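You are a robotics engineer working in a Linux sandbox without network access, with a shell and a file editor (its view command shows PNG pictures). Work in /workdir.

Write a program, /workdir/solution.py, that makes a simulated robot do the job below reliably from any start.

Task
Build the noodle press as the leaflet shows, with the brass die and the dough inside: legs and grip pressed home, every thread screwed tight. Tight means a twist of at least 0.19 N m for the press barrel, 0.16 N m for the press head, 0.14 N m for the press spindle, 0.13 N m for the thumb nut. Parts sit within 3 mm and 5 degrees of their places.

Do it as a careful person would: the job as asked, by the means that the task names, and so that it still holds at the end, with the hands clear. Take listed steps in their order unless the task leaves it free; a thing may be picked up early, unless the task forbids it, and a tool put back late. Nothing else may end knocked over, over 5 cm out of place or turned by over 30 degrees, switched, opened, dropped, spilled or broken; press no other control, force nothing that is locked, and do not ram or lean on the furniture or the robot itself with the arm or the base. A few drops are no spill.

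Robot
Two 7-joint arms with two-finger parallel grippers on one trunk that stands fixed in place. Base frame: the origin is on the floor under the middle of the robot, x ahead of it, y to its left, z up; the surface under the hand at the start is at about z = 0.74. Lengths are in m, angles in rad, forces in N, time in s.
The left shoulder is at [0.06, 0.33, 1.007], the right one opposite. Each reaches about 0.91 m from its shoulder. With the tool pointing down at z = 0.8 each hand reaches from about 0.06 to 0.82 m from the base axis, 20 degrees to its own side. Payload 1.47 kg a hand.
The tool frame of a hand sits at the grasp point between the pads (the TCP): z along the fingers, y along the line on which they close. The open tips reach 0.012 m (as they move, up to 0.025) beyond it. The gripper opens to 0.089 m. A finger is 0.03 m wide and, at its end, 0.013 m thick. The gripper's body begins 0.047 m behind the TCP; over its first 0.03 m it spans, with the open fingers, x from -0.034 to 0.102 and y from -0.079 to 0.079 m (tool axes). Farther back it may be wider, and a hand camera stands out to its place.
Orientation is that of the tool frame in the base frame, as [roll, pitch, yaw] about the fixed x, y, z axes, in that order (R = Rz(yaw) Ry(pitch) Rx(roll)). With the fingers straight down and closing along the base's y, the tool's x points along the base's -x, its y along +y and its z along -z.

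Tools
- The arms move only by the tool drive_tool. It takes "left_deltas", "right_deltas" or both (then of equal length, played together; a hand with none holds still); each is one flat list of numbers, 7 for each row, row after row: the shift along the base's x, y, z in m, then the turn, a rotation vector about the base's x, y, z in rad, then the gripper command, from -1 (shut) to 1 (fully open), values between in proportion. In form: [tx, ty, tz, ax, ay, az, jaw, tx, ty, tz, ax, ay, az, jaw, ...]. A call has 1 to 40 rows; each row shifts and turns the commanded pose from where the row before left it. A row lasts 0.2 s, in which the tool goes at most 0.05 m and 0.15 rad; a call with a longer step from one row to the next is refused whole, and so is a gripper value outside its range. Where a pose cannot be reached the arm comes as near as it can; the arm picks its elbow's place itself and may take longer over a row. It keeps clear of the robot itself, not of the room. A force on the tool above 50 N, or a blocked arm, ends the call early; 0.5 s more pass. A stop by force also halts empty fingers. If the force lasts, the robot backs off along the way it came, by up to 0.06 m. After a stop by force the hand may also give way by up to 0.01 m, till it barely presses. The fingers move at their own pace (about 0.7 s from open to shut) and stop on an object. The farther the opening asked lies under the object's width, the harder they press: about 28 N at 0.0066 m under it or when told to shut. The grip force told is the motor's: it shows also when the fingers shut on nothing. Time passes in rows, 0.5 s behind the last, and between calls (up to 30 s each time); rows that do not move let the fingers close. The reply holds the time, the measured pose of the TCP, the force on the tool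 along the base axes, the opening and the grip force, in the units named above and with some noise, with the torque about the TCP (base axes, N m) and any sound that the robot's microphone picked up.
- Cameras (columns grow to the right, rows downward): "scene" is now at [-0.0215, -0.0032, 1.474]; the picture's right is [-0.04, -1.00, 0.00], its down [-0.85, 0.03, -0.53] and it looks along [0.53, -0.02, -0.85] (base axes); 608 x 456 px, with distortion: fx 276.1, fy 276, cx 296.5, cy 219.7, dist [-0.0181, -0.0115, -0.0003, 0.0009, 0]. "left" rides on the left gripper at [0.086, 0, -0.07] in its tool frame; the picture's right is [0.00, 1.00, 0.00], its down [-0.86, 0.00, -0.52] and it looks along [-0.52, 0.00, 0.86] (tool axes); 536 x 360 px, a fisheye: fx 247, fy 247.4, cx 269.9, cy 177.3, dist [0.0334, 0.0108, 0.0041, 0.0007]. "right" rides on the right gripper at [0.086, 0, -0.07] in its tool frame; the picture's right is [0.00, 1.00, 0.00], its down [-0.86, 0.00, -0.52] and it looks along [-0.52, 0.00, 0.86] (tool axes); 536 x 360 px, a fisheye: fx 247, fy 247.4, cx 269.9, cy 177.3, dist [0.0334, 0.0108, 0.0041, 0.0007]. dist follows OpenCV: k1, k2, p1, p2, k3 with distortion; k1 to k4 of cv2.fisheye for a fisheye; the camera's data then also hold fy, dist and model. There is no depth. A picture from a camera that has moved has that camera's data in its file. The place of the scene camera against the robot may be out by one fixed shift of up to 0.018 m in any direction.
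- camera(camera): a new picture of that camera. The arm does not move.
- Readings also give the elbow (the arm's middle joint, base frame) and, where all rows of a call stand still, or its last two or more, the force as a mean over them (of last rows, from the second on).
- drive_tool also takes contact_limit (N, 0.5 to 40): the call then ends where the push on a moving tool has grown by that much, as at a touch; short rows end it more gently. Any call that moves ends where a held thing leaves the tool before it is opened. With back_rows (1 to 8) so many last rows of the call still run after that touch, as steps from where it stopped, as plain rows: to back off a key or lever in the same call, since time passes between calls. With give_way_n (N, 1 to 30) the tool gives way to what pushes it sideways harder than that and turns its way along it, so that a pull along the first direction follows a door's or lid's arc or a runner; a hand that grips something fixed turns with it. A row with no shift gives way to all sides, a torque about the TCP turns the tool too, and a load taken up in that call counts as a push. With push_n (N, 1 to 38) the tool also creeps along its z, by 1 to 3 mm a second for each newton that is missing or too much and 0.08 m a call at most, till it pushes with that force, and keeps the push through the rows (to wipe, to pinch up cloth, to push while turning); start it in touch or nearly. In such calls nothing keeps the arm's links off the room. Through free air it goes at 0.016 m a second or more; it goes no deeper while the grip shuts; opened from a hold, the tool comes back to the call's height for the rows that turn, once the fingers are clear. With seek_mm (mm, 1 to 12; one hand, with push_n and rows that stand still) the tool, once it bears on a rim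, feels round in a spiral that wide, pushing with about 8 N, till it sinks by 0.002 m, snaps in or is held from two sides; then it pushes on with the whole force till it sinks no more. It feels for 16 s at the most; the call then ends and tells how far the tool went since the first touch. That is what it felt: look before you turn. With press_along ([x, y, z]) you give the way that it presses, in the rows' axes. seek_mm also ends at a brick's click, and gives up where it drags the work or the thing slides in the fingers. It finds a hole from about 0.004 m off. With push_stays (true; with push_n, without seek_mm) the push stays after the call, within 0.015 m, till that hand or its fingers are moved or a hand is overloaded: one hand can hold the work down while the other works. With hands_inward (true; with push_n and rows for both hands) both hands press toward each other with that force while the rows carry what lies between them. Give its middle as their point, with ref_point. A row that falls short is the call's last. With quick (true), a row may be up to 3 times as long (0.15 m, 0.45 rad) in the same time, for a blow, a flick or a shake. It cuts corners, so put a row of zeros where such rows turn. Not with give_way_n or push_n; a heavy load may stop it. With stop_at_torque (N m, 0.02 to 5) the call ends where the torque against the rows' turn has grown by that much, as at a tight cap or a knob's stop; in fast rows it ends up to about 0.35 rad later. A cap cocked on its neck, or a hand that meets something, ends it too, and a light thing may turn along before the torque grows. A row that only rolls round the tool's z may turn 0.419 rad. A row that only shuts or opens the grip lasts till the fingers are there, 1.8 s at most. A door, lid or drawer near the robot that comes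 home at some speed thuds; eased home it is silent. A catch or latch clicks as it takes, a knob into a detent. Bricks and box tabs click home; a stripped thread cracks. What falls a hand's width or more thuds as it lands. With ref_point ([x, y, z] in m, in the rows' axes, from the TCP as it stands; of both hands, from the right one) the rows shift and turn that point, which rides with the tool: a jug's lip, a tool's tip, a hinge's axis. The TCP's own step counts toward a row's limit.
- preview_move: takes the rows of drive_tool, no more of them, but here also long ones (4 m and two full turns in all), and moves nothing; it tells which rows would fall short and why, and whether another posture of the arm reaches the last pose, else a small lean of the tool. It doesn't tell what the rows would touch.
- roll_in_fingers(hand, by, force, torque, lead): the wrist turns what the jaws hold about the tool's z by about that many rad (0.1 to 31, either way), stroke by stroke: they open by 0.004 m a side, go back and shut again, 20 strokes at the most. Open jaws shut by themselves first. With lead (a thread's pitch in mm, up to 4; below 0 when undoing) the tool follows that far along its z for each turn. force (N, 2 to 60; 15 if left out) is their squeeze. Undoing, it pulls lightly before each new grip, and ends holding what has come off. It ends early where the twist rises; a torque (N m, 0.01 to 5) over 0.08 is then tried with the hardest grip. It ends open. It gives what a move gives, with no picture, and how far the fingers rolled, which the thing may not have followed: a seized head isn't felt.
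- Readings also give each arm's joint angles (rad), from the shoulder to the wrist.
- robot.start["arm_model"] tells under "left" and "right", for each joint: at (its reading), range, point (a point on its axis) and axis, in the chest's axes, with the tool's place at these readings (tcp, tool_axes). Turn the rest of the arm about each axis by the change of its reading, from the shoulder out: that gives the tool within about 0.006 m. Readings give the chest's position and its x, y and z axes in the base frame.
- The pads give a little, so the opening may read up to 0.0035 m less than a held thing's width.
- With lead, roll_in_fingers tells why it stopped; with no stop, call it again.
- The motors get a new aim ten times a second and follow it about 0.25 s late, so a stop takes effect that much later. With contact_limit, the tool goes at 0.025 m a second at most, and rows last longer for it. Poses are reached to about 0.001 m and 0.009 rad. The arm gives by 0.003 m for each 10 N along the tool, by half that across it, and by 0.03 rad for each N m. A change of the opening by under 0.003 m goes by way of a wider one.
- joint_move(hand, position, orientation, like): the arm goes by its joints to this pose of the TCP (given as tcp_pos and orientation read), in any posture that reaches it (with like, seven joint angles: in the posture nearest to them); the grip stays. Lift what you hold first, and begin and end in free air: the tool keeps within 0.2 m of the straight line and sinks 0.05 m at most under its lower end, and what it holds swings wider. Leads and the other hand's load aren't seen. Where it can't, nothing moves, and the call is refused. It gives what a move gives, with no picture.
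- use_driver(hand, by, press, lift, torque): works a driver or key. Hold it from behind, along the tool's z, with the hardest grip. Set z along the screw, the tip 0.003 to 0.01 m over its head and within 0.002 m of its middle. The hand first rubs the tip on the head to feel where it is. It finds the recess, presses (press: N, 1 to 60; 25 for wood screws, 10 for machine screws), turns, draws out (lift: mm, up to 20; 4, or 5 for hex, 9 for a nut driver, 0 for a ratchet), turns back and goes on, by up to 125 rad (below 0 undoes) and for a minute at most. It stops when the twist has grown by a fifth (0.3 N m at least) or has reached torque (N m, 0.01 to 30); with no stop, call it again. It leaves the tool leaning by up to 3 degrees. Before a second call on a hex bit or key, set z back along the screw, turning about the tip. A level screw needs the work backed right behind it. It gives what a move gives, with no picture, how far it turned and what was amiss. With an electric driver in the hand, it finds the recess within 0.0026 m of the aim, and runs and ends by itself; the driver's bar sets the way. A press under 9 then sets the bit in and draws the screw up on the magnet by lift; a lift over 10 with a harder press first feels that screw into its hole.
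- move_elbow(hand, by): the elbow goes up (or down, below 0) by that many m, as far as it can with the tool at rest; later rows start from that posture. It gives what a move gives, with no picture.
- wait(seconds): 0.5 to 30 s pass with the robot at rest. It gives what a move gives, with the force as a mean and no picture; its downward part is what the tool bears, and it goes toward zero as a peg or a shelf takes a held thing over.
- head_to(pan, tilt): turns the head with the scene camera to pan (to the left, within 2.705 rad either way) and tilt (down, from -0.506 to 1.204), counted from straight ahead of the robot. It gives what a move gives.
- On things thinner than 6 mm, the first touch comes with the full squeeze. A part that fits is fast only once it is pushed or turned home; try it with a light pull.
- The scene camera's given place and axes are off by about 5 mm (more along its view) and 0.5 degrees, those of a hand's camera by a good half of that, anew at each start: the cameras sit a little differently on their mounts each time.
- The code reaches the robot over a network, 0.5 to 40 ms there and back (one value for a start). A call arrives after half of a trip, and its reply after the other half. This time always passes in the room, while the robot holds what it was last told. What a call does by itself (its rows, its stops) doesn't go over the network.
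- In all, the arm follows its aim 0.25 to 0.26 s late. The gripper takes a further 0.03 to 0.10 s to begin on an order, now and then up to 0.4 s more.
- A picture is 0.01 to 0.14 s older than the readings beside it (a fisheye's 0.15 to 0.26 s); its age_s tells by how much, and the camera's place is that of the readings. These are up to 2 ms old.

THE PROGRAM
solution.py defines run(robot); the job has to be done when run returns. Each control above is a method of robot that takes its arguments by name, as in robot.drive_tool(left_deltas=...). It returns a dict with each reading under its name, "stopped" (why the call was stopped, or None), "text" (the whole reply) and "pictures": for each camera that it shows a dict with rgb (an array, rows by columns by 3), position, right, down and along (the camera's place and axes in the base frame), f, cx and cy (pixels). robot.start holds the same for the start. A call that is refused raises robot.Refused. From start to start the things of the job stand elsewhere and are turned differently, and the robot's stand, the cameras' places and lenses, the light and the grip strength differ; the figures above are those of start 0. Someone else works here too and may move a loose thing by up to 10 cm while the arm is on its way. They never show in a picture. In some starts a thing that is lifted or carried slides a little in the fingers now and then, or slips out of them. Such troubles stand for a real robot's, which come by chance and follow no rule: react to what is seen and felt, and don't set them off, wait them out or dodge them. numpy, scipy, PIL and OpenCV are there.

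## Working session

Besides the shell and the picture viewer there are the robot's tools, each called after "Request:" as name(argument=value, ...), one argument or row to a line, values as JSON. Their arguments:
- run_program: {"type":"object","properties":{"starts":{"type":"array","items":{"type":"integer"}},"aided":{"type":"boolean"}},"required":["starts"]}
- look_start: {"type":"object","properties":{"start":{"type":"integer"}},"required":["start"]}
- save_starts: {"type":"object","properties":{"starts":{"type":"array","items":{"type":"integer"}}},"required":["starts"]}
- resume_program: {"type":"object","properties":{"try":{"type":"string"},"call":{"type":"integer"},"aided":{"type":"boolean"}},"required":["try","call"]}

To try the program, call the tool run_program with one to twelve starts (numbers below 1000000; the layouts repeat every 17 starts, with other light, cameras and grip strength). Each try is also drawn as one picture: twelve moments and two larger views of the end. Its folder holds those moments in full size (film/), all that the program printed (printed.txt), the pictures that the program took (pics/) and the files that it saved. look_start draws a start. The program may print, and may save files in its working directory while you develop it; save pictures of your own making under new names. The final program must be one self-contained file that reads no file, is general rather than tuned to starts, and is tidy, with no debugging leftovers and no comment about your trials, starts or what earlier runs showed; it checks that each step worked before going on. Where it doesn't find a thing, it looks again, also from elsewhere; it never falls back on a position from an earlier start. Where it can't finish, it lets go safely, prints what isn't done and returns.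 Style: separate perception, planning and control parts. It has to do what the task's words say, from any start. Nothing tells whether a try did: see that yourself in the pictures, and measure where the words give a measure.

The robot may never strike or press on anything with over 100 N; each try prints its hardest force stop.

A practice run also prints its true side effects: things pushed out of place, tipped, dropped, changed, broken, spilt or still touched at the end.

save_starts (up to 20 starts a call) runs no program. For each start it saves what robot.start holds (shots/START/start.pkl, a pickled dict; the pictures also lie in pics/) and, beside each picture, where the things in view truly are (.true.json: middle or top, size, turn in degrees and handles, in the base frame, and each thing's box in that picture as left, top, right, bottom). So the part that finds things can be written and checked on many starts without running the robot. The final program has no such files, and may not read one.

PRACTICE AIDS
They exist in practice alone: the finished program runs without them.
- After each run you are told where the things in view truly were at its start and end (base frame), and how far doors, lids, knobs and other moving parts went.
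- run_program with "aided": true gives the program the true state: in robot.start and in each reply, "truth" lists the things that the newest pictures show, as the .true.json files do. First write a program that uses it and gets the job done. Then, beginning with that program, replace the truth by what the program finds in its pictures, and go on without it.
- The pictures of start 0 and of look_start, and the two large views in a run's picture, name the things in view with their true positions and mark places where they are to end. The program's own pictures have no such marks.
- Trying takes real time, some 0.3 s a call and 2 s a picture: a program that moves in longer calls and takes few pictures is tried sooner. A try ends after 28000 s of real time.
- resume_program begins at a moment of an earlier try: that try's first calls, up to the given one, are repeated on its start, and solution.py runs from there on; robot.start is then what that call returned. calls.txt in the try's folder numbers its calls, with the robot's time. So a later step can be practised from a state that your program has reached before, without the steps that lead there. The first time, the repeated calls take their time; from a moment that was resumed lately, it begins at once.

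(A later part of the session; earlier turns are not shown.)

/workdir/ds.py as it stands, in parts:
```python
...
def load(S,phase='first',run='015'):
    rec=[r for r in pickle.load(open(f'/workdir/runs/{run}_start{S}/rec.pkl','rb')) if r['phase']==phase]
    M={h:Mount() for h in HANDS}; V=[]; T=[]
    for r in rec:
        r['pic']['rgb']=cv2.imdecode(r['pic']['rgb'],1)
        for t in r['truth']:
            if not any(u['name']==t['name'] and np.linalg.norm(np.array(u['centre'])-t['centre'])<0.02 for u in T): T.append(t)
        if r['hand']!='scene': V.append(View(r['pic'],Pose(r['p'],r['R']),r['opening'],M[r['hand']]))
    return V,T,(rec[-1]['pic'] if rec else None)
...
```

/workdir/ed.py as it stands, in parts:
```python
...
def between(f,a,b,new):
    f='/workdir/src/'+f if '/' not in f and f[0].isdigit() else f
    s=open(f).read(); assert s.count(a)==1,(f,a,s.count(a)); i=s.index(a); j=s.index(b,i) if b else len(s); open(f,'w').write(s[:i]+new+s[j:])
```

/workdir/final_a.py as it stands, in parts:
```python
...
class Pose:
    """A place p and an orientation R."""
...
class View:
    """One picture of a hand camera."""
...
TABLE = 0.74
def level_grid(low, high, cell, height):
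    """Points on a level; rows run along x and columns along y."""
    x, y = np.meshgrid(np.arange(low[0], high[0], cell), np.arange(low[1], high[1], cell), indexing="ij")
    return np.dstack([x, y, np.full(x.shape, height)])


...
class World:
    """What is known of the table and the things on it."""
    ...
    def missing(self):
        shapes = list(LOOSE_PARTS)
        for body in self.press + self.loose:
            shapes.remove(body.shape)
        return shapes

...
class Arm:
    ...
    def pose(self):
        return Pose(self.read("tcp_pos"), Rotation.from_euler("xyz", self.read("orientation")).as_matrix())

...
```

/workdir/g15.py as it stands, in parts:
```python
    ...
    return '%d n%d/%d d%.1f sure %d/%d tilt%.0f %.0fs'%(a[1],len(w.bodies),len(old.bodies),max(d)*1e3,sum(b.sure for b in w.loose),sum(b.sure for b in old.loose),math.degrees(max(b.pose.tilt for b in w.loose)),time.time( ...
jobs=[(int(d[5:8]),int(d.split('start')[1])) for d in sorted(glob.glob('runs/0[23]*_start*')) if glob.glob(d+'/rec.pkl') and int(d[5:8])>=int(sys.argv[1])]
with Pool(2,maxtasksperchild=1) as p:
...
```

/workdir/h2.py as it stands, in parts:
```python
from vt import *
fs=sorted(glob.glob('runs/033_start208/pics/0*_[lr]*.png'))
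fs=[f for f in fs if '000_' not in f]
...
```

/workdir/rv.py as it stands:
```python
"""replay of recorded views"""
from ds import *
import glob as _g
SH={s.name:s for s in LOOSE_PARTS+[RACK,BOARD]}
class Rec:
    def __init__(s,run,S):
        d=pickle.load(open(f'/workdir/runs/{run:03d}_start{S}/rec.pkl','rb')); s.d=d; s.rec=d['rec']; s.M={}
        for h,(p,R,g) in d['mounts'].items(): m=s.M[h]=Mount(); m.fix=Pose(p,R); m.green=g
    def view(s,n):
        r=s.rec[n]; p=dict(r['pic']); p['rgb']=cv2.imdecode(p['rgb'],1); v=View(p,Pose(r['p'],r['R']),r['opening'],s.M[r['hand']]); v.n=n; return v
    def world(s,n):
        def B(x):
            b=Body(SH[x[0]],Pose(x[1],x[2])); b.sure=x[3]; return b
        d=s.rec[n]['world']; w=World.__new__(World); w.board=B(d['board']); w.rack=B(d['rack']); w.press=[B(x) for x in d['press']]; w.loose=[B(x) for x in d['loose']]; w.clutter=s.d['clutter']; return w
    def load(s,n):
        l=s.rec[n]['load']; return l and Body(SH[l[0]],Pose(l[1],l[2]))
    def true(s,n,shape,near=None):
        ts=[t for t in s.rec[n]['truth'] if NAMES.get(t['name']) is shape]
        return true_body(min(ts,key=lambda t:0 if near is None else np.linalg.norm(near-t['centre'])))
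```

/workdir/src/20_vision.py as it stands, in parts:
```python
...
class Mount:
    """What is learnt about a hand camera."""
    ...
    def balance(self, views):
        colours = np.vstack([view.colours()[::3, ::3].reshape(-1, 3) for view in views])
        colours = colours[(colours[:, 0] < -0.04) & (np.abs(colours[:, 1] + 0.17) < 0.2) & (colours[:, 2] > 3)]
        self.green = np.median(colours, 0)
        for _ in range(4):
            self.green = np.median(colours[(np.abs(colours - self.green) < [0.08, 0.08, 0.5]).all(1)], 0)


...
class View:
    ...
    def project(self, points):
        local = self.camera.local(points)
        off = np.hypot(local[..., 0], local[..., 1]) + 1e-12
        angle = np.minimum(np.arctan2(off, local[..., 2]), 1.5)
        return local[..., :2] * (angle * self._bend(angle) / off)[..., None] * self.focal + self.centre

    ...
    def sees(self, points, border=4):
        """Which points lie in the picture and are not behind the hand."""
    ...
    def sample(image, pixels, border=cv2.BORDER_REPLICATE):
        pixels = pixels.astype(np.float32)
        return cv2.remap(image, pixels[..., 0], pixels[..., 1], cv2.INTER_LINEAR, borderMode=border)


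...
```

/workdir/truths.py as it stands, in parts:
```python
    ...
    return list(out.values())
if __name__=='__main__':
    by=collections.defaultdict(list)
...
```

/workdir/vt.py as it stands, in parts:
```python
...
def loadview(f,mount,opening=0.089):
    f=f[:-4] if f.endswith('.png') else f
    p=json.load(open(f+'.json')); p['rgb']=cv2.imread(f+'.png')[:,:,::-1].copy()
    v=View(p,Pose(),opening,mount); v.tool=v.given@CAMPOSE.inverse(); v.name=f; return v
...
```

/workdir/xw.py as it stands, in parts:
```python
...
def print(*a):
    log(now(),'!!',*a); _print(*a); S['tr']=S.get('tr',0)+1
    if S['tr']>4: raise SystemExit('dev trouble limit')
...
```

```bash
cd /workdir && export OMP_NUM_THREADS=1 OPENBLAS_NUM_THREADS=1 && cp -r src src_bak_0200 && python3 - <<'E'
from ed import *
between('src/20_vision.py','    def balance(self, views):','def lookalikes','''    def balance(self, views):
        """Learns the board's colour: the greenest of those that cover much of the table in front of the robot."""
        points = level_grid((0.3, -0.45), (0.7, 0.45), 0.008, TABLE)
        colours = np.vstack([view.sample(view.colours(), view.project(points))[view.sees(points)] for view in views])
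        self.green = np.median(colours[colours[:, 0] <= np.percentile(colours[:, 0], 40)], 0)
        for _ in range(4):
            self.green = np.median(colours[(np.abs(colours - self.green) < [0.08, 0.08, 0.5]).all(1)], 0)


''')
E
sed -n 20,45p src/20_vision.py; cat ed.py; cat ds.py | head -30
cat > h3.py <<'E'
from rv import *
from multiprocessing import Pool
def old(views):
    colours = np.vstack([view.colours()[::3, ::3].reshape(-1, 3) for view in views])
    colours = colours[(colours[:, 0] < -0.04) & (np.abs(colours[:, 1] + 0.17) < 0.2) & (colours[:, 2] > 3)]
    g = np.median(colours, 0)
    for _ in range(4): g = np.median(colours[(np.abs(colours - g) < [0.08, 0.08, 0.5]).all(1)], 0)
    return g
def survey(d):
    if glob.glob(d+'/rec.pkl'):
        R=Rec(int(d[5:8]),int(d.split('start')[1])); vs=[]
        for m in R.M.values(): m.fix=Pose()
        for n,r in enumerate(R.rec):
            if r['world']: break
            vs.append(R.view(n))
        return vs
    fs=[f for f in sorted(glob.glob(d+'/pics/0*_[lr]*.png')) if '000_' not in f][:12]
    M={'left':Mount(),'right':Mount()}
    return [loadview(f,M['left' if 'left' in f else 'right']) for f in fs]
def job(d):
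    try: vs=survey(d)
    except Exception as e: return d+' '+repr(e)
    o=d[5:]
    for m in dict.fromkeys(v.mount for v in vs):
        own=[v for v in vs if v.mount is m]; m.balance(own)
        o+=' | %s d%s'%(np.round(m.green,2),np.round(m.green-old(own),3))
    return o
ALL=[d for d in sorted(glob.glob('runs/0[23]*_start*')) if glob.glob(d+'/rec.pkl') or glob.glob(d+'/pics/004*')]
if __name__=='__main__':
    with Pool(2,maxtasksperchild=1) as p:
        for o in p.imap(job,ALL): print(o,flush=True)
E
python3 h3.py
```

```text
    return boxes + [(np.array([-0.034, -0.058, -0.16]), np.array([0.036, 0.058, -0.045]))]


class Mount:
    """What is learnt about a hand camera."""

    def __init__(self):
        self.fix = Pose()       # the correction of its given pose, in its own axes
        self.green = None       # the board's colour as it shows it

    def balance(self, views):
        """Learns the board's colour: the greenest of those that cover much of the table in front of the robot."""
        points = level_grid((0.3, -0.45), (0.7, 0.45), 0.008, TABLE)
        colours = np.vstack([view.sample(view.colours(), view.project(points))[view.sees(points)] for view in views])
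        self.green = np.median(colours[colours[:, 0] <= np.percentile(colours[:, 0], 40)], 0)
        for _ in range(4):
            self.green = np.median(colours[(np.abs(colours - self.green) < [0.08, 0.08, 0.5]).all(1)], 0)


def lookalikes(colour):
    return next((group for group in LOOKALIKES if colour in group), {colour})


class View:
    """One picture of a hand camera."""

def sub(f,a,b):
    f='/workdir/src/'+f if '/' not in f and f[0].isdigit() else f
    s=open(f).read(); assert s.count(a)==1,(f,a,s.count(a)); open(f,'w').write(s.replace(a,b))
def between(f,a,b,new):
    f='/workdir/src/'+f if '/' not in f and f[0].isdigit() else f
    s=open(f).read(); assert s.count(a)==1,(f,a,s.count(a)); i=s.index(a); j=s.index(b,i) if b else len(s); open(f,'w').write(s[:i]+new+s[j:])
from vt import *
NAMES={'press base':BASE,'noodle dish':DISH,'three-armed collar':COLLAR,'brass die':DIE,'rice dough':DOUGH,'piston':PISTON,'crank':CRANK,'press leg':LEG,'press barrel':BARREL,'press head':HEAD,'press spindle':SPINDLE,'thumb nut':NUT,'wooden grip':GRIP,'steel die':STEEL_DIE}
SEEDS=[102,103,104,105,107,108,111,113,115,116]
def load(S,phase='first',run='015'):
    rec=[r for r in pickle.load(open(f'/workdir/runs/{run}_start{S}/rec.pkl','rb')) if r['phase']==phase]
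    M={h:Mount() for h in HANDS}; V=[]; T=[]
    for r in rec:
        r['pic']['rgb']=cv2.imdecode(r['pic']['rgb'],1)
        for t in r['truth']:
            if not any(u['name']==t['name'] and np.linalg.norm(np.array(u['centre'])-t['centre'])<0.02 for u in T): T.append(t)
        if r['hand']!='scene': V.append(View(r['pic'],Pose(r['p'],r['R']),r['opening'],M[r['hand']]))
    return V,T,(rec[-1]['pic'] if rec else None)
def true_body(t):
    sh=NAMES[t['name']]; yaw=math.radians(t['yaw']); c=np.array(t['centre'])
    if sh in (BASE,COLLAR): yaw+=math.pi/2
    R=yaw_turn(yaw); mid=(sh.low+sh.high)/2
    b=Body(sh,Pose(c-R@mid,R)); b.t=t; return b
def true_fixed(T):
    out=[]
    for n,sh in (('green board',BOARD),('wooden block',RACK)):
        t=[t for t in T if t['name']==n][0]; out.append(Body(sh,Pose(np.array(t['centre'])-[0,0,sh.height/2],yaw_turn(math.radians(t['yaw']+90)))))
    return out
020_start0 | [-0.11 -0.12  4.38] d[-0.003 -0.005 -0.019] | [-0.12 -0.13  4.27] d[ 0.001 -0.     0.008]
020_start1 | [-0.17 -0.21  4.46] d[-0.001 -0.002 -0.036] | [-0.17 -0.17  4.22] d[0.007 0.    0.032]
020_start12 | [-0.17 -0.08  4.32] d[ 0.001 -0.005 -0.02 ] | [-0.16 -0.08  4.1 ] d[-0.003 -0.004 -0.015]
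020_start2 | [-0.19 -0.12  4.29] d[-0.004 -0.005  0.015] | [-0.2  -0.11  4.14] d[ 0.001 -0.004 -0.009]
020_start3 | [-0.11 -0.12  4.27] d[-0.003 -0.005 -0.027] | [-0.15 -0.09  4.13] d[ 0.008  0.001 -0.001]
020_start4 | [-0.19 -0.09  4.23] d[-0.002 -0.005 -0.008] | [-0.19 -0.1   4.13] d[-0.001 -0.002  0.006]
020_start6 | [-0.18 -0.11  4.26] d[-0.001 -0.004  0.013] | [-0.2  -0.09  4.23] d[-0.003 -0.005 -0.007]
020_start9 | [-0.2  -0.12  4.15] d[ 0.    -0.006 -0.001] | [-0.16 -0.13  4.4 ] d[0.007 0.01  0.023]
021_start16 | [-0.13 -0.11  4.45] d[ 0.003 -0.007  0.04 ] | [-0.11 -0.15  4.29] d[0.015 0.005 0.027]
022_start16 | [-0.13 -0.11  4.45] d[ 0.003 -0.007  0.041] | [-0.11 -0.15  4.29] d[0.016 0.005 0.026]
023_start0 | [-0.11 -0.12  4.38] d[-0.003 -0.005 -0.018] | [-0.12 -0.13  4.27] d[ 0.    -0.     0.008]
023_start16 | [-0.13 -0.11  4.45] d[ 0.003 -0.007  0.041] | [-0.11 -0.15  4.28] d[0.016 0.005 0.025]
023_start3 | [-0.11 -0.12  4.26] d[-0.002 -0.005 -0.026] | [-0.14 -0.09  4.13] d[ 0.008  0.001 -0.001]
023_start7 | [-0.18 -0.1   4.32] d[-0.003 -0.004 -0.01 ] | [-0.13 -0.12  4.18] d[-0.004 -0.005 -0.005]
025_start18 | [-0.17 -0.12  4.36] d[ 0.002 -0.004  0.02 ] | [-0.16 -0.13  4.25] d[-0.004 -0.002 -0.017]
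025_start19 | [-0.18 -0.1   4.36] d[-0.005 -0.004  0.006] | [-0.17 -0.16  4.3 ] d[-0.003 -0.007  0.   ]
025_start20 | [-0.12 -0.15  4.28] d[-0.004 -0.005 -0.013] | [-0.15 -0.11  4.15] d[ 0.003 -0.003  0.007]
025_start21 | [-0.19 -0.09  4.34] d[-0.001 -0.004 -0.004] | [-0.2  -0.06  4.27] d[0.01  0.003 0.021]
025_start23 | [-0.12 -0.22  4.14] d[ 0.002 -0.002  0.011] | [-0.17 -0.18  3.97] d[ 0.002 -0.003  0.011]
025_start26 | [-0.14 -0.1   4.2 ] d[-0.    -0.002 -0.001] | [-0.21 -0.07  4.23] d[0.012 0.005 0.039]
025_start30 | [-0.1  -0.18  4.47] d[ 0.001 -0.007  0.016] | [-0.11 -0.17  4.27] d[0.005 0.001 0.019]
025_start31 | [-0.16 -0.12  4.19] d[-0.001 -0.004  0.015] | [-0.17 -0.11  4.16] d[-0.003 -0.001  0.009]
026_start27 | [-0.18 -0.08  4.39] d[-0.002 -0.004 -0.027] | [-0.17 -0.11  4.2 ] d[ 0.002 -0.007  0.016]
026_start28 | [-0.12 -0.2   4.2 ] d[-0.001 -0.01   0.001] | [-0.12 -0.18  4.08] d[ 0.008  0.001 -0.004]
026_start29 | [-0.22 -0.05  4.27] d[-0.002 -0.004 -0.007] | [-0.16 -0.11  4.08] d[-0.007 -0.005 -0.013]
026_start32 | [-0.12 -0.14  4.3 ] d[-0.003 -0.005  0.005] | [-0.14 -0.13  4.25] d[ 0.004 -0.001  0.007]
026_start34 | [-0.16 -0.12  4.36] d[-0.002 -0.005  0.007] | [-0.2  -0.08  4.19] d[-0.005 -0.    -0.006]
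026_start41 | [-0.2  -0.06  4.47] d[-0.001 -0.006  0.003] | [-0.2  -0.07  4.4 ] d[-0.003 -0.004 -0.015]
026_start50 | [-0.21 -0.04  4.24] d[-0.001 -0.004 -0.004] | [-0.17 -0.08  4.21] d[-0.007 -0.004  0.001]
027_start37 | [-0.19 -0.08  4.32] d[-0.002 -0.007 -0.033] | [-0.16 -0.08  4.29] d[0.008 0.    0.007]
027_start39 | [-0.15 -0.14  4.03] d[ 0.006 -0.004  0.018] | [-0.19 -0.14  4.06] d[0.017 0.004 0.026]
027_start42 | [-0.15 -0.19  4.28] d[-0.002 -0.005 -0.016] | [-0.12 -0.16  4.31] d[0.008 0.005 0.046]
027_start45 | [-0.11 -0.17  4.19] d[-0.003 -0.006 -0.017] | [-0.15 -0.14  4.03] d[0.006 0.005 0.014]
027_start46 | [-0.2  -0.08  4.22] d[ 0.    -0.005 -0.013] | [-0.11 -0.12  4.15] d[ 0.005 -0.001  0.018]
027_start47 | [-0.15 -0.17  4.45] d[ 0.001 -0.003 -0.019] | [-0.16 -0.13  4.57] d[0.005 0.003 0.03 ]
027_start51 | [-0.2  -0.09  4.26] d[-0.004 -0.005 -0.006] | [-0.18 -0.08  4.17] d[0.006 0.003 0.008]
027_start53 | [-0.13 -0.18  4.18] d[-0.007 -0.013  0.029] | [-0.11 -0.21  4.18] d[ 0.009  0.002 -0.035]
028_start52 | [-0.09 -0.16  4.24] d[ 0.004 -0.002 -0.009] | [-0.13 -0.16  4.24] d[ 0.004 -0.004  0.007]
028_start54 | [-0.17 -0.18  4.36] d[-0.005 -0.006 -0.046] | [-0.16 -0.14  4.25] d[ 0.    -0.001  0.036]
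028_start55 | [-0.16 -0.13  4.34] d[-0.    -0.005 -0.   ] | [-0.16 -0.1   4.39] d[-0.006 -0.005 -0.023]
028_start57 | [-0.17 -0.16  4.31] d[-0.003 -0.003  0.016] | [-0.13 -0.15  4.33] d[0.004 0.005 0.009]
028_start58 | [-0.15 -0.14  4.19] d[-0.002 -0.005  0.001] | [-0.2  -0.12  4.12] d[-0.004 -0.004 -0.012]
028_start60 | [-0.14 -0.21  4.09] d[ 0.002 -0.006  0.015] | [-0.07 -0.19  4.23] d[0.02  0.011 0.092]
028_start61 | [-0.19 -0.11  4.2 ] d[-0.003 -0.007  0.001] | [-0.19 -0.11  4.04] d[-0.001 -0.003 -0.01 ]
028_start65 | [-0.19 -0.1   4.39] d[-0.006 -0.004  0.061] | [-0.13 -0.12  4.28] d[0.006 0.003 0.027]
029_start120 | [-0.16 -0.14  4.36] d[-0.004 -0.008 -0.005] | [-0.14 -0.13  4.46] d[-0.002  0.001 -0.001]
029_start121 | [-0.08 -0.17  4.45] d[ 0.005 -0.    -0.014] | [-0.08 -0.16  4.18] d[0.015 0.008 0.055]
029_start122 | [-0.14 -0.17  4.15] d[-0.    -0.009 -0.029] | [-0.11 -0.14  3.92] d[ 0.004  0.003 -0.001]
029_start123 | [-0.18 -0.08  4.33] d[-0.003 -0.004 -0.014] | [-0.17 -0.09  4.34] d[ 0.001 -0.005 -0.002]
029_start126 | [-0.14 -0.11  4.39] d[-0.006 -0.008 -0.007] | [-0.16 -0.09  4.37] d[-0.004  0.001 -0.012]
029_start127 | [-0.02 -0.21  4.23] d[0.036 0.014 0.053] | [-0.17 -0.11  4.21] d[ 0.001 -0.002  0.001]
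030_start121 | [-0.08 -0.17  4.45] d[ 0.005 -0.    -0.013] | [-0.08 -0.16  4.17] d[0.014 0.008 0.053]
030_start122 | [-0.14 -0.17  4.15] d[ 0.001 -0.009 -0.027] | [-0.11 -0.14  3.92] d[0.004 0.003 0.001]
030_start127 | [-0.02 -0.21  4.23] d[0.036 0.013 0.048] | [-0.17 -0.11  4.21] d[ 0.001 -0.002  0.001]
030_start66 | [-0.16 -0.17  4.07] d[-0.011 -0.004  0.035] | [-0.2  -0.13  3.99] d[-0.004 -0.002 -0.02 ]
030_start70 | [-0.2  -0.1   4.35] d[-0.005 -0.005 -0.007] | [-0.16 -0.08  4.3 ] d[0.014 0.003 0.027]
030_start80 | [-0.17 -0.13  4.38] d[-0.001 -0.004 -0.003] | [-0.15 -0.13  4.45] d[ 0.004 -0.002  0.022]
031_start67 | [-0.19 -0.1   4.33] d[-0.002 -0.003 -0.011] | [-0.15 -0.13  4.14] d[0.013 0.    0.04 ]
031_start73 | [-0.16 -0.14  4.2 ] d[ 0.002 -0.006  0.002] | [-0.13 -0.15  4.06] d[ 0.013 -0.     0.024]
031_start76 | [-0.07 -0.14  4.66] d[ 0.01   0.    -0.003] | [-0.14 -0.15  4.35] d[-0.    -0.007 -0.008]
031_start81 | [-0.18 -0.07  4.38] d[-0.    -0.004  0.013] | [-0.2  -0.08  4.28] d[ 0.002 -0.003 -0.014]
031_start82 | [-0.15 -0.1   4.33] d[-0.    -0.005  0.006] | [-0.16 -0.09  4.23] d[-0.008 -0.005  0.004]
031_start83 | [-0.16 -0.11  4.24] d[-0.004 -0.006 -0.006] | [-0.16 -0.13  4.15] d[-0.005 -0.    -0.015]
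031_start85 | [-0.2  -0.1   4.43] d[-0.004 -0.005 -0.018] | [-0.18 -0.1   4.27] d[0.009 0.004 0.027]
031_start86 | [-0.14 -0.18  4.25] d[ 0.001 -0.005  0.007] | [-0.15 -0.16  4.13] d[0.    0.003 0.014]
032_start81
033_start201 | [-0.12 -0.14  4.33] d[ 0.    -0.002 -0.034] | [-0.17 -0.11  4.35] d[ 0.003 -0.004  0.025]
033_start202 | [-0.14 -0.13  4.46] d[-0.006 -0.006 -0.005] | [-0.2  -0.09  3.89] d[-0.005  0.001  0.005]
033_start203 | [-0.2  -0.08  4.44] d[ 0.    -0.004  0.011] | [-0.23 -0.07  4.33] d[-0.004 -0.005 -0.01 ]
033_start204 | [-0.12 -0.18  4.44] d[ 0.002 -0.003  0.013] | [-0.16 -0.19  4.16] d[-0.003 -0.    -0.011]
033_start205 | [-0.24 -0.05  4.27] d[-0.002 -0.006  0.001] | [-0.2  -0.09  4.16] d[-0.003 -0.002  0.001]
033_start206 | [-0.09 -0.2   4.24] d[ 0.002 -0.    -0.024] | [-0.1  -0.18  4.19] d[ 0.004 -0.004  0.033]
033_start207 | [-0.13 -0.13  4.36] d[-0.002 -0.006 -0.012] | [-0.16 -0.13  4.19] d[-0.01  -0.003 -0.03 ]
033_start208 | [-0.2  -0.12  4.34] d[-0.001 -0.004 -0.002] | [-0.29 -0.07  4.28] d[-0.233 -0.064 -0.784]
033_start209 | [-0.13 -0.13  4.31] d[ 0.    -0.002  0.024] | [-0.12 -0.12  4.47] d[ 0.01   0.002 -0.003]
033_start210 | [-0.21 -0.14  3.77] d[-0.002 -0.008  0.015] | [-0.21 -0.14  3.99] d[ 0.005 -0.     0.006]
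```

```bash
cd /workdir && export OMP_NUM_THREADS=1 OPENBLAS_NUM_THREADS=1 && cat > h4.py <<'E'
from h3 import *
def recast(v,gain):
    p=dict(rgb=np.clip(v.rgb*np.array(gain),0,255).astype(np.uint8),right=v.given.R[:,0],down=v.given.R[:,1],along=v.given.R[:,2],position=v.given.p,f=v.focal[0],fy=v.focal[1],cx=v.centre[0]+.5,cy=v.centre[1]+.5,dist=v.dist)
    return View(p,v.tool,v.opening,v.mount)
def job(a):
    d,seed=a
    vs=survey(d); t0=time.time(); G={}
    if seed:
        rng=np.random.default_rng(seed+int(d.split('start')[1])*7)
        for m in dict.fromkeys(v.mount for v in vs): G[m]=np.exp(rng.choice([-1,1],3)*[0.12,0.03,0.12]+rng.choice([-0.35,0.25]))
        vs=[recast(v,G[v.mount]) for v in vs]
    try: w=World(vs)
    except Trouble as e: return f'{d} {seed} FAIL {e}'
    return f'{d[5:]} s{seed} {[np.round(g,2) for g in G.values()]} missing={[s.name for s in w.missing()]} unsure={[b.shape.name for b in w.loose if not b.sure]} tilted={[b.shape.name for b in w.loose if b.pose.tilt>0.05]} board {w.board.support:.2f} rack {w.rack.support:.2f} base {np.round(w.press[0].pose.p,4)} {time.time()-t0:.0f}s'
if __name__=='__main__':
    jobs=[('runs/033_start208',0)]+[(d,s) for d in ALL if d.startswith('runs/033') for s in (1,)]+[('runs/030_start127',0),('runs/028_start60',0),('runs/031_start76',0)]
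    with Pool(2,maxtasksperchild=1) as p:
        for o in p.imap(job,jobs): print(o,flush=True)
E
python3 h4.py
```

```text
033_start208 s0 [] missing=[] unsure=['barrel', 'piston'] tilted=['barrel', 'piston'] board 0.65 rack 0.78 base [0.4791 0.0205 0.75  ] 51s
033_start201 s1 [array([1.14, 1.25, 1.14]), array([0.79, 0.68, 0.63])] missing=[] unsure=['head', 'barrel'] tilted=['head', 'barrel'] board 0.66 rack 0.86 base [0.3614 0.1129 0.75  ] 47s
033_start202 s1 [array([0.63, 0.68, 0.63]), array([1.14, 1.25, 1.45])] missing=[] unsure=['barrel', 'brass die'] tilted=['barrel', 'brass die'] board 0.66 rack 0.80 base [0.3806 0.0702 0.75  ] 41s
033_start203 s1 [array([1.45, 1.25, 1.14]), array([0.63, 0.73, 0.79])] missing=[] unsure=[] tilted=[] board 0.70 rack 0.81 base [0.4791 0.0705 0.75  ] 39s
033_start204 s1 [array([1.45, 1.32, 1.14]), array([0.63, 0.68, 0.63])] missing=['spindle'] unsure=['crank', 'dish'] tilted=['crank'] board 0.68 rack 0.81 base [ 0.4295 -0.0298  0.75  ] 56s
033_start205 s1 [array([0.63, 0.68, 0.63]), array([1.45, 1.25, 1.45])] missing=[] unsure=['piston', 'grip'] tilted=['piston'] board 0.66 rack 0.78 base [0.429  0.0209 0.75  ] 63s
033_start206 s1 [array([0.63, 0.73, 0.63]), array([0.63, 0.73, 0.63])] missing=[] unsure=['thumb nut'] tilted=['thumb nut'] board 0.69 rack 0.82 base [0.4261 0.1005 0.75  ] 36s
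033_start207 s1 [array([0.63, 0.68, 0.63]), array([0.79, 0.68, 0.63])] missing=[] unsure=['grip'] tilted=['grip'] board 0.66 rack 0.80 base [0.3807 0.0199 0.75  ] 35s
033_start208 s1 [array([1.14, 1.25, 1.14]), array([1.14, 1.25, 1.14])] missing=[] unsure=['barrel', 'piston'] tilted=['barrel', 'piston'] board 0.66 rack 0.79 base [0.4791 0.0205 0.75  ] 37s
033_start209 s1 [array([0.63, 0.68, 0.79]), array([0.79, 0.73, 0.63])] missing=[] unsure=['thumb nut'] tilted=['thumb nut'] board 0.63 rack 0.76 base [0.5303 0.0204 0.75  ] 33s
033_start210 s1 [array([0.79, 0.73, 0.79]), array([0.79, 0.68, 0.79])] missing=[] unsure=['crank', 'brass die', 'thumb nut'] tilted=['crank', 'brass die', 'thumb nut'] board 0.65 rack 0.78 base [0.5064 0.1054 0.75  ] 40s
030_start127 s0 [] missing=[] unsure=['crank'] tilted=['crank'] board 0.67 rack 0.79 base [0.4798 0.0705 0.75  ] 42s
028_start60 s0 [] missing=[] unsure=['crank'] tilted=['crank'] board 0.69 rack 0.77 base [0.5299 0.1202 0.75  ] 47s
031_start76 s0 [] missing=[] unsure=['crank'] tilted=['crank'] board 0.64 rack 0.73 base [0.4791 0.0701 0.75  ] 49s
```

```bash
cd /workdir && export OMP_NUM_THREADS=1 OPENBLAS_NUM_THREADS=1 && cat src/*.py > solution.py && cp solution.py final_b.py && python3 -c "import solution" && awk 'length>120' solution.py | wc -l && diff final_a.py final_b.py
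```

```text
0
423,425c423,426
<         colours = np.vstack([view.colours()[::3, ::3].reshape(-1, 3) for view in views])
<         colours = colours[(colours[:, 0] < -0.04) & (np.abs(colours[:, 1] + 0.17) < 0.2) & (colours[:, 2] > 3)]
<         self.green = np.median(colours, 0)
---
>         """Learns the board's colour: the greenest of those that cover much of the table in front of the robot."""
>         points = level_grid((0.3, -0.45), (0.7, 0.45), 0.008, TABLE)
>         colours = np.vstack([view.sample(view.colours(), view.project(points))[view.sees(points)] for view in views])
>         self.green = np.median(colours[colours[:, 0] <= np.percentile(colours[:, 0], 40)], 0)
```

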